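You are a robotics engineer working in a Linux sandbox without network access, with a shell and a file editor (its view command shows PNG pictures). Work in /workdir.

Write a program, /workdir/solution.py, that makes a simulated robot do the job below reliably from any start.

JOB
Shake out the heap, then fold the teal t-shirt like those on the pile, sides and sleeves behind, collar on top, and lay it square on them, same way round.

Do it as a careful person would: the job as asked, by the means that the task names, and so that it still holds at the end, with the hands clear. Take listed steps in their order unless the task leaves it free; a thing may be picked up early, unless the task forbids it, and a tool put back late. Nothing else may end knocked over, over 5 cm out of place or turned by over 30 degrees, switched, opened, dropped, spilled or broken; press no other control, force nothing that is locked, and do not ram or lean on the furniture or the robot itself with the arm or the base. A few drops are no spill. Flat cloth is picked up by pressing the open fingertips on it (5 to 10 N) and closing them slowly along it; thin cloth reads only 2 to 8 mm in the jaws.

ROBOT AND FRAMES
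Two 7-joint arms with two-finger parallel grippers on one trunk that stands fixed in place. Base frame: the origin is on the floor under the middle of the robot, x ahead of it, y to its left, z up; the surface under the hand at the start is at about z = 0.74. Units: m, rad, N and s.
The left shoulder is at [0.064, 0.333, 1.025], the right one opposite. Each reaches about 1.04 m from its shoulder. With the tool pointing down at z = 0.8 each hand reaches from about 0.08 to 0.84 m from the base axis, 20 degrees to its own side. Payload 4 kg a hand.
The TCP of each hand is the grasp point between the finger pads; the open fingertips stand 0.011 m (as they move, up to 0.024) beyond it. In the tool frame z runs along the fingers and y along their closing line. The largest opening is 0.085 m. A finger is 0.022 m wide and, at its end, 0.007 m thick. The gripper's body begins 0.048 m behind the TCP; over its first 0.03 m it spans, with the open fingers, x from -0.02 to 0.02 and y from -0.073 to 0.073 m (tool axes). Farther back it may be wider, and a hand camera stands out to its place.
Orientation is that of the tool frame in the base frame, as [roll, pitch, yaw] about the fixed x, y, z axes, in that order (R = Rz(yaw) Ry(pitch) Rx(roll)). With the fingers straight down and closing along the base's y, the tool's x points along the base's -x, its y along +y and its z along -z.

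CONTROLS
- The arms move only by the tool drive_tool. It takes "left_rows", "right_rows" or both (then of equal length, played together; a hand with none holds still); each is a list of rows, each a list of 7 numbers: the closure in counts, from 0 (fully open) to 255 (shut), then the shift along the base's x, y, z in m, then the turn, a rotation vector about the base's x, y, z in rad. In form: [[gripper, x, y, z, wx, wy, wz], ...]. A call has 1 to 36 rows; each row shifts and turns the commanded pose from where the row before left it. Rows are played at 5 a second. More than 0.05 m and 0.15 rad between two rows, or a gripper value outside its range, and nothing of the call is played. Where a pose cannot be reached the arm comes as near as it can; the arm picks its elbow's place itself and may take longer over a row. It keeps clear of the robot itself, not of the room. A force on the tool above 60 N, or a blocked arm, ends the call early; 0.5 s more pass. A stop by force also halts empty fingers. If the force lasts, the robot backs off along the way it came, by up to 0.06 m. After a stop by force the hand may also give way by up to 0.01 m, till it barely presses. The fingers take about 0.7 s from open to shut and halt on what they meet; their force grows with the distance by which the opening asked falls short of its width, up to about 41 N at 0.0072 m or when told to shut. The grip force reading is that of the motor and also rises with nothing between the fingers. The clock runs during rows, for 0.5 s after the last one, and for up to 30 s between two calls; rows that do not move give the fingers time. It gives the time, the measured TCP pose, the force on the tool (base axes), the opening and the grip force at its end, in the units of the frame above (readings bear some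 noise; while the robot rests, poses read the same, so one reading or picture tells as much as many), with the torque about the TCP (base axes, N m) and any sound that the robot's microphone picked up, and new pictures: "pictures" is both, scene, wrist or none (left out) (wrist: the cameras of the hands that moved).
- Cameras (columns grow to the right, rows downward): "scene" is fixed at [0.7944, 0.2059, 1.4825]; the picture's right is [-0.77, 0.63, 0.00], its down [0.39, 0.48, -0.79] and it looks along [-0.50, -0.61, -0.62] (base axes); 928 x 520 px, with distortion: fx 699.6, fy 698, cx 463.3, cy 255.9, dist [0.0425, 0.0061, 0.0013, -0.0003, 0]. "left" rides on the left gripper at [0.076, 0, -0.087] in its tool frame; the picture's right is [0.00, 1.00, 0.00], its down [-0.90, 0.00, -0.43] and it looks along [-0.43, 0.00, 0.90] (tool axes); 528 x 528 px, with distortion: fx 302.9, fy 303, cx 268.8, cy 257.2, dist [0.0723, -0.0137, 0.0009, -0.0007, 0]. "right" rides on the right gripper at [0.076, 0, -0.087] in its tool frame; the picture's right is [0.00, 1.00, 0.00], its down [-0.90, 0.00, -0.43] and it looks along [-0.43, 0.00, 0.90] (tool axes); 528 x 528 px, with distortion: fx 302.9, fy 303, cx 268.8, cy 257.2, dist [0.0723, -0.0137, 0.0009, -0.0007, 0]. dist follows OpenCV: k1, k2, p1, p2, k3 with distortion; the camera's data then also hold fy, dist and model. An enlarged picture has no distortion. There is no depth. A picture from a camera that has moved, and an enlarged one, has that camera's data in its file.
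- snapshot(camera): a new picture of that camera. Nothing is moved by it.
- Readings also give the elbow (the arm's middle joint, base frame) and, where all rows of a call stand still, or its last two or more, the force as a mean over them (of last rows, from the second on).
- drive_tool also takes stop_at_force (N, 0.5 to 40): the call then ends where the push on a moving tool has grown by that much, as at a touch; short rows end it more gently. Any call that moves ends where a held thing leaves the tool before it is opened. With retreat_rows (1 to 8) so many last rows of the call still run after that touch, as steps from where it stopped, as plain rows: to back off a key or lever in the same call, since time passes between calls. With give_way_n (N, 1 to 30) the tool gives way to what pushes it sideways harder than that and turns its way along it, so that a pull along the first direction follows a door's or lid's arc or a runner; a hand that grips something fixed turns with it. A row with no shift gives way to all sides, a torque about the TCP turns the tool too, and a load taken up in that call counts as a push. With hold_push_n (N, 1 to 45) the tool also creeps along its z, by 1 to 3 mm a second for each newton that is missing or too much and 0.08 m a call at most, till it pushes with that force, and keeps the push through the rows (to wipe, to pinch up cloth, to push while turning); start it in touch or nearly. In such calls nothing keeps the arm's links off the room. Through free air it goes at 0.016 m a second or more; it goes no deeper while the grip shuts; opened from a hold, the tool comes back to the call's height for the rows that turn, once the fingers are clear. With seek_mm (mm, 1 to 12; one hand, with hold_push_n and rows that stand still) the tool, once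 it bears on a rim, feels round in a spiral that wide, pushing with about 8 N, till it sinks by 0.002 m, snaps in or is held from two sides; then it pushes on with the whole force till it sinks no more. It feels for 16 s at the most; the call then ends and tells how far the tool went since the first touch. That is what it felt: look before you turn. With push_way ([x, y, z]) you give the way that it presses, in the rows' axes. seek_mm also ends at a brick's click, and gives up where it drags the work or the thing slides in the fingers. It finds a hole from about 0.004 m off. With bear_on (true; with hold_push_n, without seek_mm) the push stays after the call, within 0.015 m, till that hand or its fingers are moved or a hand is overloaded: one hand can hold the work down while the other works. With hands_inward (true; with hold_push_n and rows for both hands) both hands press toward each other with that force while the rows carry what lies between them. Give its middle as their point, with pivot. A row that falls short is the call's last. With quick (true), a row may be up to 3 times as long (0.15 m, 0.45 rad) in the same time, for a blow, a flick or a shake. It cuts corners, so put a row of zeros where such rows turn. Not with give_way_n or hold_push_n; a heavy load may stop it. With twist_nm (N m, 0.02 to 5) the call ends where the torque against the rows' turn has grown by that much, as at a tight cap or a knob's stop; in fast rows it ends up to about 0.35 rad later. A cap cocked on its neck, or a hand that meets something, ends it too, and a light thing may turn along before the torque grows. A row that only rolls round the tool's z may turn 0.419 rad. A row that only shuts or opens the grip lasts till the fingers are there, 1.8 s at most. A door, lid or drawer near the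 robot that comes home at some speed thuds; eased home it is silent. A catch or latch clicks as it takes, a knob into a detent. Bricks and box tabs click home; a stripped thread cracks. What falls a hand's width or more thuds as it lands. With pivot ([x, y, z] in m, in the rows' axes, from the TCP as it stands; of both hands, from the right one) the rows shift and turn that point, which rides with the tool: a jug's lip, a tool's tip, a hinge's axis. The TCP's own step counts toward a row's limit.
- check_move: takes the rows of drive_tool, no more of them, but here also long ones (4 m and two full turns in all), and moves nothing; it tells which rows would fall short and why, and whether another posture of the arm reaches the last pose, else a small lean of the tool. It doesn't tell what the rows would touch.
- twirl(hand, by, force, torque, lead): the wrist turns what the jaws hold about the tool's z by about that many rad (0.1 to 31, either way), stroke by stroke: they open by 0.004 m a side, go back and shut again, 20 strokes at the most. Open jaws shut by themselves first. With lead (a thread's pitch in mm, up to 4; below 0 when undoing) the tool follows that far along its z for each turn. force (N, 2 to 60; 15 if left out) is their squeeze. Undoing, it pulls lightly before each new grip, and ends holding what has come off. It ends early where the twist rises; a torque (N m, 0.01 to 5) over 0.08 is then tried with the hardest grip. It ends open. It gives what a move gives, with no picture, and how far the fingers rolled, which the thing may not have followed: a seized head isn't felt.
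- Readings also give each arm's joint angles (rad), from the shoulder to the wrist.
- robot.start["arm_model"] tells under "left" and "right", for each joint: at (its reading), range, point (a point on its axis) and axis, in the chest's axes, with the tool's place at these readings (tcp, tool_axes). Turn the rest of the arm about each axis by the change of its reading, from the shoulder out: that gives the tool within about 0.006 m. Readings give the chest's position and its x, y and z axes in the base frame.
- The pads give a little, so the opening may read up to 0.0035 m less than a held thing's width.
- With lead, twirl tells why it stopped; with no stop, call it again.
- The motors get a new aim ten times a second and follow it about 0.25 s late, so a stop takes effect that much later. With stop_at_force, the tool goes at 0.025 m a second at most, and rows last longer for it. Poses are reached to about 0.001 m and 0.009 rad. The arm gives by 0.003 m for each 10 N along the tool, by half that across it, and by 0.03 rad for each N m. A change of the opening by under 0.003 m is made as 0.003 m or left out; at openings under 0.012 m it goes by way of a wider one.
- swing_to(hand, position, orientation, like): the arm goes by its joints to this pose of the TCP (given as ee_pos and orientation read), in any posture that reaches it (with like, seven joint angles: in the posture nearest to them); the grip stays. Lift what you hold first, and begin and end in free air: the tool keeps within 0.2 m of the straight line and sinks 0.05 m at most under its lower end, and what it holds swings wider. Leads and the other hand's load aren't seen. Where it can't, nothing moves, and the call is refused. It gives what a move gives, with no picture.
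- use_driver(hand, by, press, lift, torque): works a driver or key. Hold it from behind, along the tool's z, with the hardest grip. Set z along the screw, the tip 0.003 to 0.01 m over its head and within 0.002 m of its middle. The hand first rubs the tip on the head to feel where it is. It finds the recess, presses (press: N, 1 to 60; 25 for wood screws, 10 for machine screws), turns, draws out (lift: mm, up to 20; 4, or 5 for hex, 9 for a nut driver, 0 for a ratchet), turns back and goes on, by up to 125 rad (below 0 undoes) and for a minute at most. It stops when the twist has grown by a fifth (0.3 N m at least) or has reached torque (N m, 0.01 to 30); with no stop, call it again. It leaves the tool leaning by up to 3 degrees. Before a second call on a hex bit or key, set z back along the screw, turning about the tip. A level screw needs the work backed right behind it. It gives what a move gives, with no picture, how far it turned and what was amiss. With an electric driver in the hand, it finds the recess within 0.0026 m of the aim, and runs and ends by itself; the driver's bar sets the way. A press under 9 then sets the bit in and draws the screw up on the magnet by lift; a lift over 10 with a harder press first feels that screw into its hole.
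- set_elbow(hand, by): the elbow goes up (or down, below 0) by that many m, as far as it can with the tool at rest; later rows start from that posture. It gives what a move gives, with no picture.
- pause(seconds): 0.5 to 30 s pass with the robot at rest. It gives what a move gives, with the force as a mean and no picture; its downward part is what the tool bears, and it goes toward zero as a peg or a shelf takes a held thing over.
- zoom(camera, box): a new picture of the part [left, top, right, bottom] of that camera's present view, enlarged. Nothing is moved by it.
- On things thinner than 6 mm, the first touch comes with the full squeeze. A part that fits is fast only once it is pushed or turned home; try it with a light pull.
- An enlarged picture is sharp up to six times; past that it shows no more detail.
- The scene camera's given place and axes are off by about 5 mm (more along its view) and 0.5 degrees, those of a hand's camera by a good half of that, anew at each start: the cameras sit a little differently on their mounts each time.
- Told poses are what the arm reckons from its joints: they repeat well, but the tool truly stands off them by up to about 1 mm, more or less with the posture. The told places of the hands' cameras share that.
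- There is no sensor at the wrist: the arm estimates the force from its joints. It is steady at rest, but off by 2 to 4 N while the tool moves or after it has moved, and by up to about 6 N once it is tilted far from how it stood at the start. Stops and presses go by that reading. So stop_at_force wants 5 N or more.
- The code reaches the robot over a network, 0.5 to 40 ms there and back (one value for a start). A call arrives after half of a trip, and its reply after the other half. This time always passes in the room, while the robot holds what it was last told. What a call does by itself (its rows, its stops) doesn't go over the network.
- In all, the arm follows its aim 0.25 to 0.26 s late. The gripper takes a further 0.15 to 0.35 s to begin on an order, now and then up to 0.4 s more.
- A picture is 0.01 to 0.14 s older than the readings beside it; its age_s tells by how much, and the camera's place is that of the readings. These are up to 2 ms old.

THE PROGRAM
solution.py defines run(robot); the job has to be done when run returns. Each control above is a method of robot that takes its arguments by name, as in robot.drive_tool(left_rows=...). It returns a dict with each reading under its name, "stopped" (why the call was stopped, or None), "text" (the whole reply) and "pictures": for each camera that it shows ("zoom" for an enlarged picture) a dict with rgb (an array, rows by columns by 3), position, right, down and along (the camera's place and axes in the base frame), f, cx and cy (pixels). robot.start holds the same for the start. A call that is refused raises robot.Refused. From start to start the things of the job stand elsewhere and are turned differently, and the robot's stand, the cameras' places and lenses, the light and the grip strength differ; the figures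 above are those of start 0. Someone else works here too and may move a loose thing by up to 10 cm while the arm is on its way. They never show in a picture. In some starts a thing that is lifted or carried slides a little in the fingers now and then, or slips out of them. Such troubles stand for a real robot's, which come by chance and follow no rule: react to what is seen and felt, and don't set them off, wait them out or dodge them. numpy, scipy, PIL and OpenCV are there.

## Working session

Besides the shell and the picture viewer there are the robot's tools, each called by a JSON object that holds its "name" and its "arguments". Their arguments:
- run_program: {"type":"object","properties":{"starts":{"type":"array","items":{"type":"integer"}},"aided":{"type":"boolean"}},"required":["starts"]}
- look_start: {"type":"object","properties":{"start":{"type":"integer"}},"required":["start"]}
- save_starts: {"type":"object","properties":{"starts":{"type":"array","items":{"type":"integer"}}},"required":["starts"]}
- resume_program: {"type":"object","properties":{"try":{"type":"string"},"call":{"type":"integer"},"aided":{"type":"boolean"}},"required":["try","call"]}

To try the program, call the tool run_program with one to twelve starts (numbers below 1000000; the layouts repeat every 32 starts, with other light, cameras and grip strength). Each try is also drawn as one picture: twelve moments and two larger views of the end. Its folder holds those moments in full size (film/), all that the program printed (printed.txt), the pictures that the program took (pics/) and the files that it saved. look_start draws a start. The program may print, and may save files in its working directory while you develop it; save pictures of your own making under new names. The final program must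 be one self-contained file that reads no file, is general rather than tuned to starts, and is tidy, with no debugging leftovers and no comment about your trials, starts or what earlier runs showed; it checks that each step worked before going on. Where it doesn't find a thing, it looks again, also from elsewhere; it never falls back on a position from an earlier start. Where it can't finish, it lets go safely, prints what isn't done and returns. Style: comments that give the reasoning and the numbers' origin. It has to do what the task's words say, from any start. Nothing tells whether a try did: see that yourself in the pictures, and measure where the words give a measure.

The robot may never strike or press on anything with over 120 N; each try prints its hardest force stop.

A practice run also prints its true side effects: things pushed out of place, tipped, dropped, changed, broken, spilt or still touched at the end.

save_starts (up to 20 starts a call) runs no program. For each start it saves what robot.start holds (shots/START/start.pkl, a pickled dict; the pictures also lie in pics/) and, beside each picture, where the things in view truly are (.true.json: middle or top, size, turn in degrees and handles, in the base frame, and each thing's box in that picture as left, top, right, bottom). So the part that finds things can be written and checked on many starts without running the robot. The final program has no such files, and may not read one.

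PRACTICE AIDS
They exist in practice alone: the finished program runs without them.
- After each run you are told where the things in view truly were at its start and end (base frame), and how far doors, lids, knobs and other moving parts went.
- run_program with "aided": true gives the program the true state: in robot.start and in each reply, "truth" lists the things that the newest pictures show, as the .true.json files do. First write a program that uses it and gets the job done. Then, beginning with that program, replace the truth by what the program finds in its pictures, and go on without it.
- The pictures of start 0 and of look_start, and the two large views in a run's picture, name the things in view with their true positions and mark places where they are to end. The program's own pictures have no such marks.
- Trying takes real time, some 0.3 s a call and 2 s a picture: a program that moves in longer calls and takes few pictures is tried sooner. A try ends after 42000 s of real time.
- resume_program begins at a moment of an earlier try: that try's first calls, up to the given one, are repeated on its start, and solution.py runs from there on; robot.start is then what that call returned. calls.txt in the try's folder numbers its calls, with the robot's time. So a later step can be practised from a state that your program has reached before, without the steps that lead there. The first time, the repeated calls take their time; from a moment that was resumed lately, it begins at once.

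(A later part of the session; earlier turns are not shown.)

```bash
cd /workdir; cat sim/fake.py; echo ------; cat sim/world.py
```

```text
from world import *
from kin import Arm
class Refused(Exception): pass
WALL=[-.63,-.68,-.545,-.55,-.555,-.555,-.565,-.52,-.62,-.48,-.48,-.555,-.60,-.485,-.64,-.575,-.535,-.515,-.575,-.495,-.50,-.585,-.64,-.51,-.48,-.49,-.515,-.49,-.48,-.475,-.47,-.475]
NEAR=[.22,.19,.245,.19,.20,.22,.21,.24,.20,.20,.29,.19,.24,.235,.21,.20,.24,.22,.19,.22,.27,.19,.20,.2,.25,.2,.25,.2,.22,.265,.2,.2]
def seg(a,b,r):
    n=max(2,int(np.linalg.norm(b-a)/.025)); return np.c_[np.linspace(a,b,n),np.full(n,r)]
def spheres(A,q,w):
    p,R,P,_=A.fk(q,True); t=lambda *v:p+R@v
    L={'upper':seg(P[1],P[3],.05),'fore':seg(P[3],P[5],.045),'wrist':seg(P[5],t(0,0,-.1),.043),
       'cam':np.array([[*t(.082,0,-.1),.03],[*t(.058,.03,-.155),.02],[*t(.058,-.03,-.155),.02]]),
       'hand':np.array([[*t(0,g*(.031+w*.26),-.063),.02] for g in(-1,1)]),'tip':np.array([[*t(0,g*(w/2+.003),tipz(w)-.008-k),.008] for g in(-1,1) for k in(0,.025)])}
    L['base']=seg(P[1]*[1,1,0]+[0,0,.76],P[1],.05); return L
class Fake:
    Refused=Refused
    def __init__(s,n,cloth=True,out='.',seed=0,slip=0,state=None,**k):
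        st=pickle.load(open(f'/workdir/shots/{n%32}/start.pkl','rb')); s.rng=np.random.default_rng(seed+n); s.out=out; s.cloth=cloth; s.slip=slip
        T=[t for c in('left','right','scene') for t in json.load(open(f'/workdir/shots/{n%32}/pics/000_{c}.true.json'))['things']]
        f=[t for t in T if t['name'].startswith('folded') and t['centre'][2]>.77]; pile=(*f[0]['centre'][:2],np.radians(f[0]['yaw']+90)) if f else(NEAR[n%32]+.23,WALL[n%32]+.76,.05)
        s.w=w=World(WALL[n%32],NEAR[n%32],pile,**k); s.A={h:Arm(st,h) for h in w.H}; s.q={h:np.array(state[h+'_joint angles']) if state else s.A[h].at.copy() for h in w.H}; s.n=0; s.warn=[]; s.k=0
        s.cam={}; s.cmd={}; s.F={h:0. for h in w.H}; s.lag={}; s.gq={h:[] for h in w.H}
        for h,H in w.H.items():
            H.p,H.R=s.A[h].fk(s.q[h]); s.cmd[h]=(H.p.copy(),H.R.copy()); s.lag[h]=[s.cmd[h]]*2; c=st['pictures'][h]; p0,R0=s.A[h].fk(s.A[h].at)
            s.cam[h]=(dict(c,rgb=None),R0.T@(c['position']-p0),{a:R0.T@c[a] for a in('right','down','along')},s.rng.normal(0,.0017,3),Rot.from_rotvec(s.rng.normal(0,.003,3)).as_matrix())
        s.scene=dict(st['pictures']['scene'],rgb=None); w.arms=s.arm_boxes; s.heap=[t for t in T if t['name']=='teal t-shirt'][0]['centre']
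        s.st0=st
    def begin(s,X=None):
        if X is not None: c=s.w.c; c.X[:,:3]=X; c.Ve[:]=0; c.m=-1
        s.start=dict(s.reply(['left','right','scene']),arm_model=s.st0['arm_model']); return s
    def arm_boxes(s):
        L=[]
        for h,A in s.A.items():
            p,R,P,_=A.fk(s.q[h],True)
            for a,b in((P[1]*[1,1,0]+[0,0,.74],P[1]),(P[1],P[3]),(P[3],P[5]),(P[5],p-.145*R[:,2])):
                z=(b-a)/np.linalg.norm(b-a); x=np.cross(z,[.1,.9,.2]); x/=np.linalg.norm(x); L.append(((a+b)/2,np.stack([x,np.cross(z,x),z],1),[.035,.035,np.linalg.norm(b-a)/2],(235,235,235)))
        return L
    def picture(s,n):
        if n=='scene': c=dict(s.scene); c['rgb']=render.draw(c,928,520,s.w,s.w.boxes())
        else:
            c,p,ax,dp,dR=s.cam[n]; H=s.w.H[n]; c=dict(c,position=H.p+H.R@p,**{a:H.R@v for a,v in ax.items()})
            c['rgb']=render.draw(dict(c,position=H.p+H.R@(p+dp),**{a:H.R@dR@v for a,v in ax.items()}),528,528,s.w,s.w.boxes())
        return c
    def reply(s,pics=(),stop=None):
        r={'time':round(s.w.t,1),'text':'','stopped':stop,'chest position':[0,0,1.0247],'chest axes':np.eye(3).tolist(),'pictures':{n:s.picture(n) for n in pics}}
        for h,H in s.w.H.items():
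            r.update({h+'_ee_pos':H.p.round(4).tolist(),h+'_orientation':Rot.from_matrix(H.R).as_euler('xyz').tolist(),h+'_joint angles':s.q[h].round(3).tolist(),
                      h+'_width':(H.read if H.shut else round(H.w,4)),h+'_contact_force':[0,0,round(s.F[h],1)],h+'_elbow':s.A[h].fk(s.q[h],True)[2][3].tolist()})
        if getattr(s,'aided',0): r['truth']=[dict(name='teal t-shirt',own_corners=[s.w.at(*p).round(3).tolist() for p in((-.23,0),(.23,0),(.347,.47),(-.347,.47))],neck=s.w.at(0,.606).round(3).tolist(),lies_open=0,top_z=0,centre=s.w.c.X[:,:3].mean(0).tolist())]
        return r
    def note(s,t):
        t=f'call {s.n}: {t}'
        if not any(x.split('=')[0]==t.split('=')[0] for x in s.warn): s.warn.append(t); open(s.out+'/warn.txt','a').write(t+'\n')
    def check(s):
        w=s.w; S={h:spheres(s.A[h],s.q[h],w.H[h].w) for h in s.A}
        for h,L in S.items():
            if s.q[h][1]<0.03 and s.n>3: s.note(f'{h} q2 ={s.q[h][1]:.2f}')
            for k,b in L.items():
                if k=='base': continue
                sup=np.array([w.support(x) for x in b])
                for nm,d,lim in(('wall',b[:,1]-w.wall,.012),('back',w.back-b[:,0],.012),('table',b[:,2]-sup+(k=='tip'),.003),('pole',np.hypot(b[:,0]-.05,b[:,1])-.025,.02)):
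                    if (d-b[:,3]).min()<lim: s.note(f'{h} {k} {nm} ={(d-b[:,3]).min():.3f}')
        for k,a in S['left'].items():
            for j,b in S['right'].items():
                d=(np.linalg.norm(a[:,None,:3]-b[:,:3],axis=2)-a[:,3:]-b[:,3]).min()
                if d<.025: s.note(f'left {k} right {j} ={d:.3f}')
    def solve(s,h,p,R):
        q,e=s.A[h].ik(p,R,s.q[h]); dq=abs(q-s.q[h]).max(); s.q[h]=q
        if dq>.45: s.note(f'{h} joint step ={dq:.2f}')
        if e>.002: s.note(f'{h} unreachable ={e:.3f} at {p.round(2)}'); return s.A[h].fk(q)
        return p,R
    def run(s,T,to,limit=60,push=None):
        w=s.w; N=max(1,round(T/.01)); A=dict(s.cmd); rv={h:Rot.from_matrix(t[1]@A[h][1].T).as_rotvec() for h,t in to.items()}
        for k in range(1,N+1):
            P={}
            for h,H in w.H.items():
                if h in to: s.cmd[h]=(A[h][0]+(to[h][0]-A[h][0])*k/N,Rot.from_rotvec(rv[h]*k/N).as_matrix()@A[h][1] if abs(rv[h]).max()>1e-9 else A[h][1])
                x=s.cmd[h]
                for j in(0,1): y=s.lag[h][j]; x=s.lag[h][j]=(y[0]+(x[0]-y[0])*.12,y[1]+(x[1]-y[1])*.12)
                u,_,v=np.linalg.svd(x[1]); p,R=x[0].copy(),u@v; tips=[p+R@[0,g*H.w/2,tipz(H.w)] for g in(-1,1)]
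                pen=max(w.support(t)+.002-t[2]+.011*abs(R[2,0]) for t in tips); s.F[h]=max(pen,0)*3300; p[2]+=max(pen,0); P[h]=(p,R)
                if push and h in push[0] and (H.aim>=H.w or s.F[h]>push[1]):
                    d=np.array([0,0,np.clip((s.F[h]-push[1])*.002,-.016,.03)*.01]); A[h]=(A[h][0]+d,A[h][1]); s.cmd[h]=(s.cmd[h][0]+d,s.cmd[h][1]); s.lag[h]=[(a+d,b) for a,b in s.lag[h]]; s.crept[h]=s.crept[h]+d
                    if h in to: to[h]=(to[h][0]+d,to[h][1])
                while s.gq[h] and s.gq[h][0][0]<=w.t: H.aim=s.gq[h].pop(0)[1]
            if s.cloth: w.tick(P)
            else:
                w.t+=.01
                for h,H in w.H.items(): H.p,H.R=P[h]; H.w+=np.clip(H.aim-H.w,-.001,.001); H.shut=H.w<.001; H.read=.0048
            if max(s.F.values())>limit:
                for h,H in w.H.items(): s.cmd[h]=(H.p-[0,0,min(s.F[h],4)/3300],H.R); s.lag[h]=[s.cmd[h]]*2
                return True
    def done(s,pics,stop=None):
        if s.cloth and getattr(s,'filming',0): s.w.shot('side' if max(H.p[2]*(len(H.held)>0) for H in s.w.H.values())>1.0 else 'top',f'#{s.n}')
        return s.reply(pics,stop)
    def drive_tool(s,left_rows=None,right_rows=None,pictures='none',quick=False,stop_at_force=None,hold_push_n=None,push_way=None):
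        s.n+=1; rows={h:np.array(r,float) for h,r in(('left',left_rows),('right',right_rows)) if r is not None}; m=3 if quick else 1; n=len(next(iter(rows.values()))); stop=None; w=s.w
        for r in rows.values():
            if len(r)!=n or not 1<=n<=36 or np.linalg.norm(r[:,1:4],axis=1).max()>.05*m or np.linalg.norm(r[:,4:],axis=1).max()>.42*m or r[:,0].min()<0 or r[:,0].max()>255 or not np.isfinite(r).all(): raise ValueError('bad rows')
        push=hold_push_n and(list(rows),hold_push_n); aim={h:s.cmd[h] for h in rows}; s.crept={h:np.zeros(3) for h in rows}; t0=w.t; had={h:len(H.held) for h,H in w.H.items()}
        for i in range(n):
            to={}; T=.2
            for h,r in rows.items():
                aim[h]=(aim[h][0]+r[i,1:4],Rot.from_rotvec(r[i,4:]).as_matrix()@aim[h][1]); to[h]=s.solve(h,aim[h][0]+s.crept[h],aim[h][1]); g=.085*(1-r[i,0]/255); H=w.H[h]
                last=s.gq[h][-1][1] if s.gq[h] else H.aim
                if abs(g-last)>1e-4:
                    s.gq[h].append((w.t+.25,g))
                    if not any(x[i,1:].any() for x in rows.values()): T=max(T,.45+abs(g-H.w)/.1)
                if stop_at_force: T=max(T,np.linalg.norm(r[i,1:4])/.025)
            s.check()
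            if s.run(T,to,stop_at_force or 60,push):
                stop='the force on the tool changed by as much as was asked' if stop_at_force else 'the force on the tool passed its limit at 60 N'
                if not stop_at_force: s.note('60 N stop')
                break
            for h,H in w.H.items():
                if len(H.held) and H.p[2]>.85 and s.rng.random()<s.slip: H.held=H.held[:0]; H.read=0.; stop=f'stopped in row {i} ({h} hand): the held thing left the tool'; s.note('slip')
            if stop: break
        s.run(.5,{},push=push)
        for h in rows: s.q[h]=s.A[h].ik(*s.cmd[h],s.q[h])[0]
        if w.t-t0>7 and any(had.values()): s.note(f'long call ={w.t-t0:.1f}')
        return s.done({'none':[],'scene':['scene'],'wrist':list(rows),'both':list(rows)+['scene']}[pictures],stop)
    def swing_to(s,hand,position,orientation,like=None):
        s.n+=1; q0=s.q[hand]; q,e=s.A[hand].ik(np.array(position),Rot.from_euler('xyz',orientation).as_matrix(),q0 if like is None else like,200)
        if e>.003: s.note('swing refused'); raise Refused('no posture')
        for k in range(1,13): s.q[hand]=q0+(q-q0)*k/12; s.check(); s.run(.2,{hand:s.A[hand].fk(s.q[hand])})
        s.run(.5,{}); return s.done([])
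    def pause(s,seconds): s.n+=1; s.run(seconds,{}); return s.reply()
    def snapshot(s,camera): s.n+=1; return s.reply([camera])
if __name__=='__main__':
    for run,n in(('008_start11',11),('008_start24',24),('007_start20',20)):
        f=Fake(n,False,'/tmp'); L=pickle.load(open(f'/workdir/runs/{run}/log.pkl','rb'))
        for i,(name,k,r) in enumerate(L):
            k=dict(k); k.pop('pictures',0); getattr(f,name)(**k)
            print(i+1,*[f"{np.round(r[h+'_joint angles'],2)[[0,1,2,4]]} {f.q[h][[0,1,2,4]].round(2)} |" for h in f.q],r['time'])
            for h in f.q: f.q[h]=np.array(r[h+'_joint angles']); f.cmd[h]=f.A[h].fk(f.q[h]); f.lag[h]=[f.cmd[h]]*2
        print(*f.warn,sep='\n')
------
import sys,os,json,pickle; sys.path[:0]=['/workdir/sim','/workdir/tools']
import numpy as np, cv2
from scipy.spatial.transform import Rotation as Rot
from cloth import *; import render
def rz(a): return Rot.from_euler('z',a).as_matrix()
def tipz(w): return 0.011+0.013*(1-(w/0.085)**2)
class Hand:
    def __init__(s,p):
        s.p=np.array(p,float); s.R=np.diag([1.,-1,-1]); s.w=0.085; s.aim=0.085; s.held=np.zeros(0,int); s.loc=None; s.drag=None; s.read=0.; s.shut=False
def folded(U):
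    u,v=U.T.copy(); z=np.zeros(len(u)); m=abs(u)>.14; u[m]=np.sign(u[m])*(.28-abs(u[m])); z[m]-=.005
    m=v<.255; v[m]=.51-v[m]; z[m]=-.015-z[m]; return np.c_[v-.438,-u,z]
class World:
    def __init__(s,wall=-0.6,near=0.22,pile=(0.44,0.13,0.),**k):
        s.c=Cloth(**k); s.wall,s.near,s.back=wall,near,near+0.8; s.pile=np.array(pile,float); s.c.lo=[-9,wall+.002,.7415]; s.c.hi=[s.back-.002,9,9]
        s.H={'left':Hand([.4,.4,1.6]),'right':Hand([.4,-.4,1.6])}; s.t=0; s.calm=0; s.film=[]; s.arms=lambda:[]; s.one_layer=False
    def support(s,p):
        l=rz(-s.pile[2])[:2,:2]@(p[:2]-s.pile[:2]); return 0.783 if abs(l[0])<.18 and abs(l[1])<.143 else 0.74
    def meshes(s):
        c=s.c; X=folded(c.U)@rz(s.pile[2]).T+[*s.pile[:2],0.783]; T=c.T[c.tl>0]
        return [(c.X[:,:3],c.U,c.T,c.tl),(X,c.U,T,np.ones(len(T)))]
    def boxes(s):
        R=rz(s.pile[2]); L=[(np.r_[s.pile[:2],.743]+R@[.005,-.008,0],R,[.185,.15,.003],(215,170,120)),(np.r_[s.pile[:2],.756]+R@[-.012,-.006,0],R,[.165,.14,.011],render.TEAL)]
        L.append((np.array([.62,s.pile[1]+.43,.78]),rz(.5),[.08,.08,.04],(235,190,50)))
        for h in s.H.values():
            for g in(-1,1):
                L.append((h.p+h.R@[0,g*(h.w/2+.0035),tipz(h.w)-.02],h.R,[.011,.0035,.02],(50,50,50))); L.append((h.p+h.R@[0,g*(h.w/2+.016),tipz(h.w)-.062],h.R,[.014,.012,.024],(40,40,40)))
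            L.append((h.p+h.R@[0,0,-.105],h.R,[.03,.04,.04],(35,35,35)))
        return L+s.arms()
    def colliders(s,vel):
        B=[box(np.r_[s.pile[:2],.74],rz(s.pile[2]),[.168,.131,.033],.013,s.c.mus),box([.62,s.pile[1]+.43,.76],np.eye(3),[.02,.02,.001],.09)]
        for n,h in s.H.items():
            for g in(-1,1):
                tz=tipz(h.w); gap=(h.p+h.R[:,2]*tz)[2]-s.support(h.p); bare=h.drag is not None and not len(h.drag[(g+1)//2][0]); tz-=-0.003 if bare else max(0,0.014-gap)+0.003
                B.append(box(h.p+h.R@[0,g*(max(h.w,.008)/2+.005),tz-.03],h.R,[.009,.0025,.03],.0045,.4,vel[n]))
            B.append(box(h.p+h.R@[0,0,-.14],h.R,[.015,.025,.075],.02,.3,vel[n]))
        return np.array(B)
    def attach(s,n,idx):
        h=s.H[n]; h.held=np.array(idx,int); h.loc=(s.c.X[h.held,:3]-h.p)@h.R; h.shut=True; h.w=h.aim=0.008
    def fingers(s,h,dt):
        c=s.c; L=(c.X[:,:3]-h.p)@h.R; tz=tipz(h.w)
        if h.aim>h.w+1e-4 and (not h.shut or h.aim>0.012):
            h.w=min(h.aim,h.w+0.12*dt); h.held=np.zeros(0,int); h.shut=False; h.drag=None
        elif h.aim<h.w-1e-4 and not h.shut:
            if h.drag is None:
                h.drag=[]
                for g in(-1,1):
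                    tip=h.p+h.R@[0,g*(h.w/2+.003),tz]; d=c.X[:,:3]-tip; a=h.R[:,1]*[1,1,0]; a/=np.linalg.norm(a)+1e-9
                    m=(abs(d@a)<.003+c.h*.45)&(abs(d@[-a[1],a[0],0])<.009+c.h*.4)&(abs(d[:,2])<.03)&(tip[2]-s.support(tip)<.009)
                    h.drag.append((np.where(m)[0],-g*a))
            mid=(abs(L[:,0])<.011+c.h*.3)&(abs(L[:,1])<h.w/2+.001)&(L[:,2]<tz+.004)&(L[:,2]>-.05); c.Ve[mid&(c.W>0),2]+=np.where(c.X[mid&(c.W>0),2]-s.support(h.p)<.012,0.15,0)*any(len(i) for i,_ in h.drag)
            h.w=max(h.aim,h.w-0.1*dt); m=(abs(L[:,0])<.011+c.h*.3)&(abs(L[:,1])<max(h.w/2,.004)+.002)&(L[:,2]<tz+.001)&(L[:,2]>-.04)
            if h.aim<.006 and h.w<=min(0.008+0.0004*m.sum()/c.layers,0.03):
                h.shut=True; h.drag=None
                if m.sum()>=2: h.held=np.where(m)[0]; h.loc=L[m]; h.read=float(np.clip(np.ceil(m.sum()/c.layers/5)*0.0024,0.0024,0.02))
                else: h.read=0.
        else: h.drag=None
    def tick(s,poses,dt=0.01):
        c=s.c; vel={n:(poses[n][0]-h.p)/dt if n in poses else np.zeros(3) for n,h in s.H.items()}; s.t+=dt
        awake=s.calm<0.6
        for n,h in s.H.items():
            mv=n in poses and (abs(vel[n]).max()>1e-4 or abs(poses[n][1]-h.R).max()>1e-5)
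            if (mv or (abs(h.aim-h.w)>1e-4 and not(h.shut and h.aim<.012))) and (len(h.held) or (abs(c.X[:,:3]-(h.p-.03*h.R[:,2]))<.075).all(1).any()): awake=True; s.calm=min(s.calm,0.3 if not len(h.held) else 0)
        if awake: B=s.colliders(vel)
        c.W[:]=1
        for n,h in s.H.items():
            if n in poses: h.p,h.R=poses[n]
            if abs(h.aim-h.w)>1e-4: s.fingers(h,dt)
            else: h.drag=None
            if len(h.held): c.W[h.held]=0; c.Ve[h.held,:3]=(h.p+h.loc@h.R.T-c.X[h.held,:3])/dt
            for i,a in h.drag or[]: c.W[i]=0; c.Ve[i,:3]=a*0.05
        if awake: c.step(dt,B); s.calm=s.calm+dt if c.M[0]<0.006 else 0
    def view(s,kind='top',n=330,txt=''):
        cam={'top':render.lookat([.58,s.wall+.48,4.7],[.58,s.wall+.48,.74],n*3.96/1.05,n,n,(1,0,0)),'side':render.lookat([1.9,s.wall-.7,1.9],[.55,s.wall+.4,1.0],n*1.75,n,n),
             'back':render.lookat([-1.2,s.wall+.9,1.9],[.55,s.wall+.4,1.0],n*1.75,n,n)}[kind]
        im=render.draw(cam,n,n,s,s.boxes(),False); cv2.putText(im,f'{s.t:.0f} {txt}',(3,12),0,.42,(255,40,40),1); return im
    def shot(s,kind='top',txt=''): s.film.append(s.view(kind,txt=txt))
    def save(s,path='/workdir/v/a.png',per=6): sheet(s.film,path,per)
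    # idealised helpers for physics studies
    def place(s,x,y,yaw,face=1):
        c=s.c; c.X[:,:3]=np.c_[c.U[:,1]-.31,-c.U[:,0]*face,.7418+(c.side*face+c.layers-1)*c.th/2]@rz(yaw).T+[x,y,0]; c.Ve[:]=0; c.m=-1; s.calm=0
        c.X[:,2]+=np.array([s.support(p)>.75 for p in c.X]).any()*.048
    def at(s,u,v): return s.c.X[s.c.idx(u,v),:3].copy()
    def go(s,T=None,v=0.25,**to):
        """to: hand=(pos, R or None)"""
        to={n:(t if isinstance(t,tuple) else(t,None)) for n,t in to.items()}; A={n:(s.H[n].p.copy(),s.H[n].R.copy()) for n in to}
        if T is None: T=max([np.linalg.norm(t[0]-A[n][0])/v for n,t in to.items()]+[.1])
        N=max(1,round(T/.01)); rv={n:np.zeros(3) if t[1] is None else Rot.from_matrix(t[1]@A[n][1].T).as_rotvec() for n,t in to.items()}
        for k in range(1,N+1): s.tick({n:(A[n][0]+(np.array(t[0])-A[n][0])*k/N,Rot.from_rotvec(rv[n]*k/N).as_matrix()@A[n][1]) for n,t in to.items()})
    def pinch(s,w=0.05,**to):
        """to: hand=(xy, closing azimuth in deg)"""
        for n,(p,a) in to.items(): h=s.H[n]; h.w=h.aim=w; h.shut=False; h.held=np.zeros(0,int); h.R=down(a); h.p=np.r_[p[:2],max(.8,s.c.X[np.linalg.norm(s.c.X[:,:2]-p[:2],axis=1)<.05,2].max(initial=0)+.03)]
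        s.go(**{n:np.r_[s.H[n].p[:2],s.support(s.H[n].p)+tipz(w)+.002] for n in to})
        for n in to: s.H[n].aim=0
        for k in range(int(w/.001)+3): s.tick({n:(np.r_[s.H[n].p[:2],s.support(s.H[n].p)+tipz(s.H[n].w)+.002],s.H[n].R) for n in to})
    def free(s,*names,w=0.04):
        for n in names: s.H[n].aim=w
        s.go(.4); s.go(**{n:s.H[n].p+[0,0,.1] for n in names})
        for n in names: s.H[n].p=np.array([0,0,9.])
        s.go(.4)
def down(a): return rz(np.radians(a-90))@np.diag([1.,-1,-1])
def sheet(L,path='/workdir/v/a.png',per=6):
    L=list(L)+[0*L[0]]*(-len(L)%per); cv2.imwrite(path,np.vstack([np.hstack(L[i:i+per]) for i in range(0,len(L),per)])[:,:,::-1])
```

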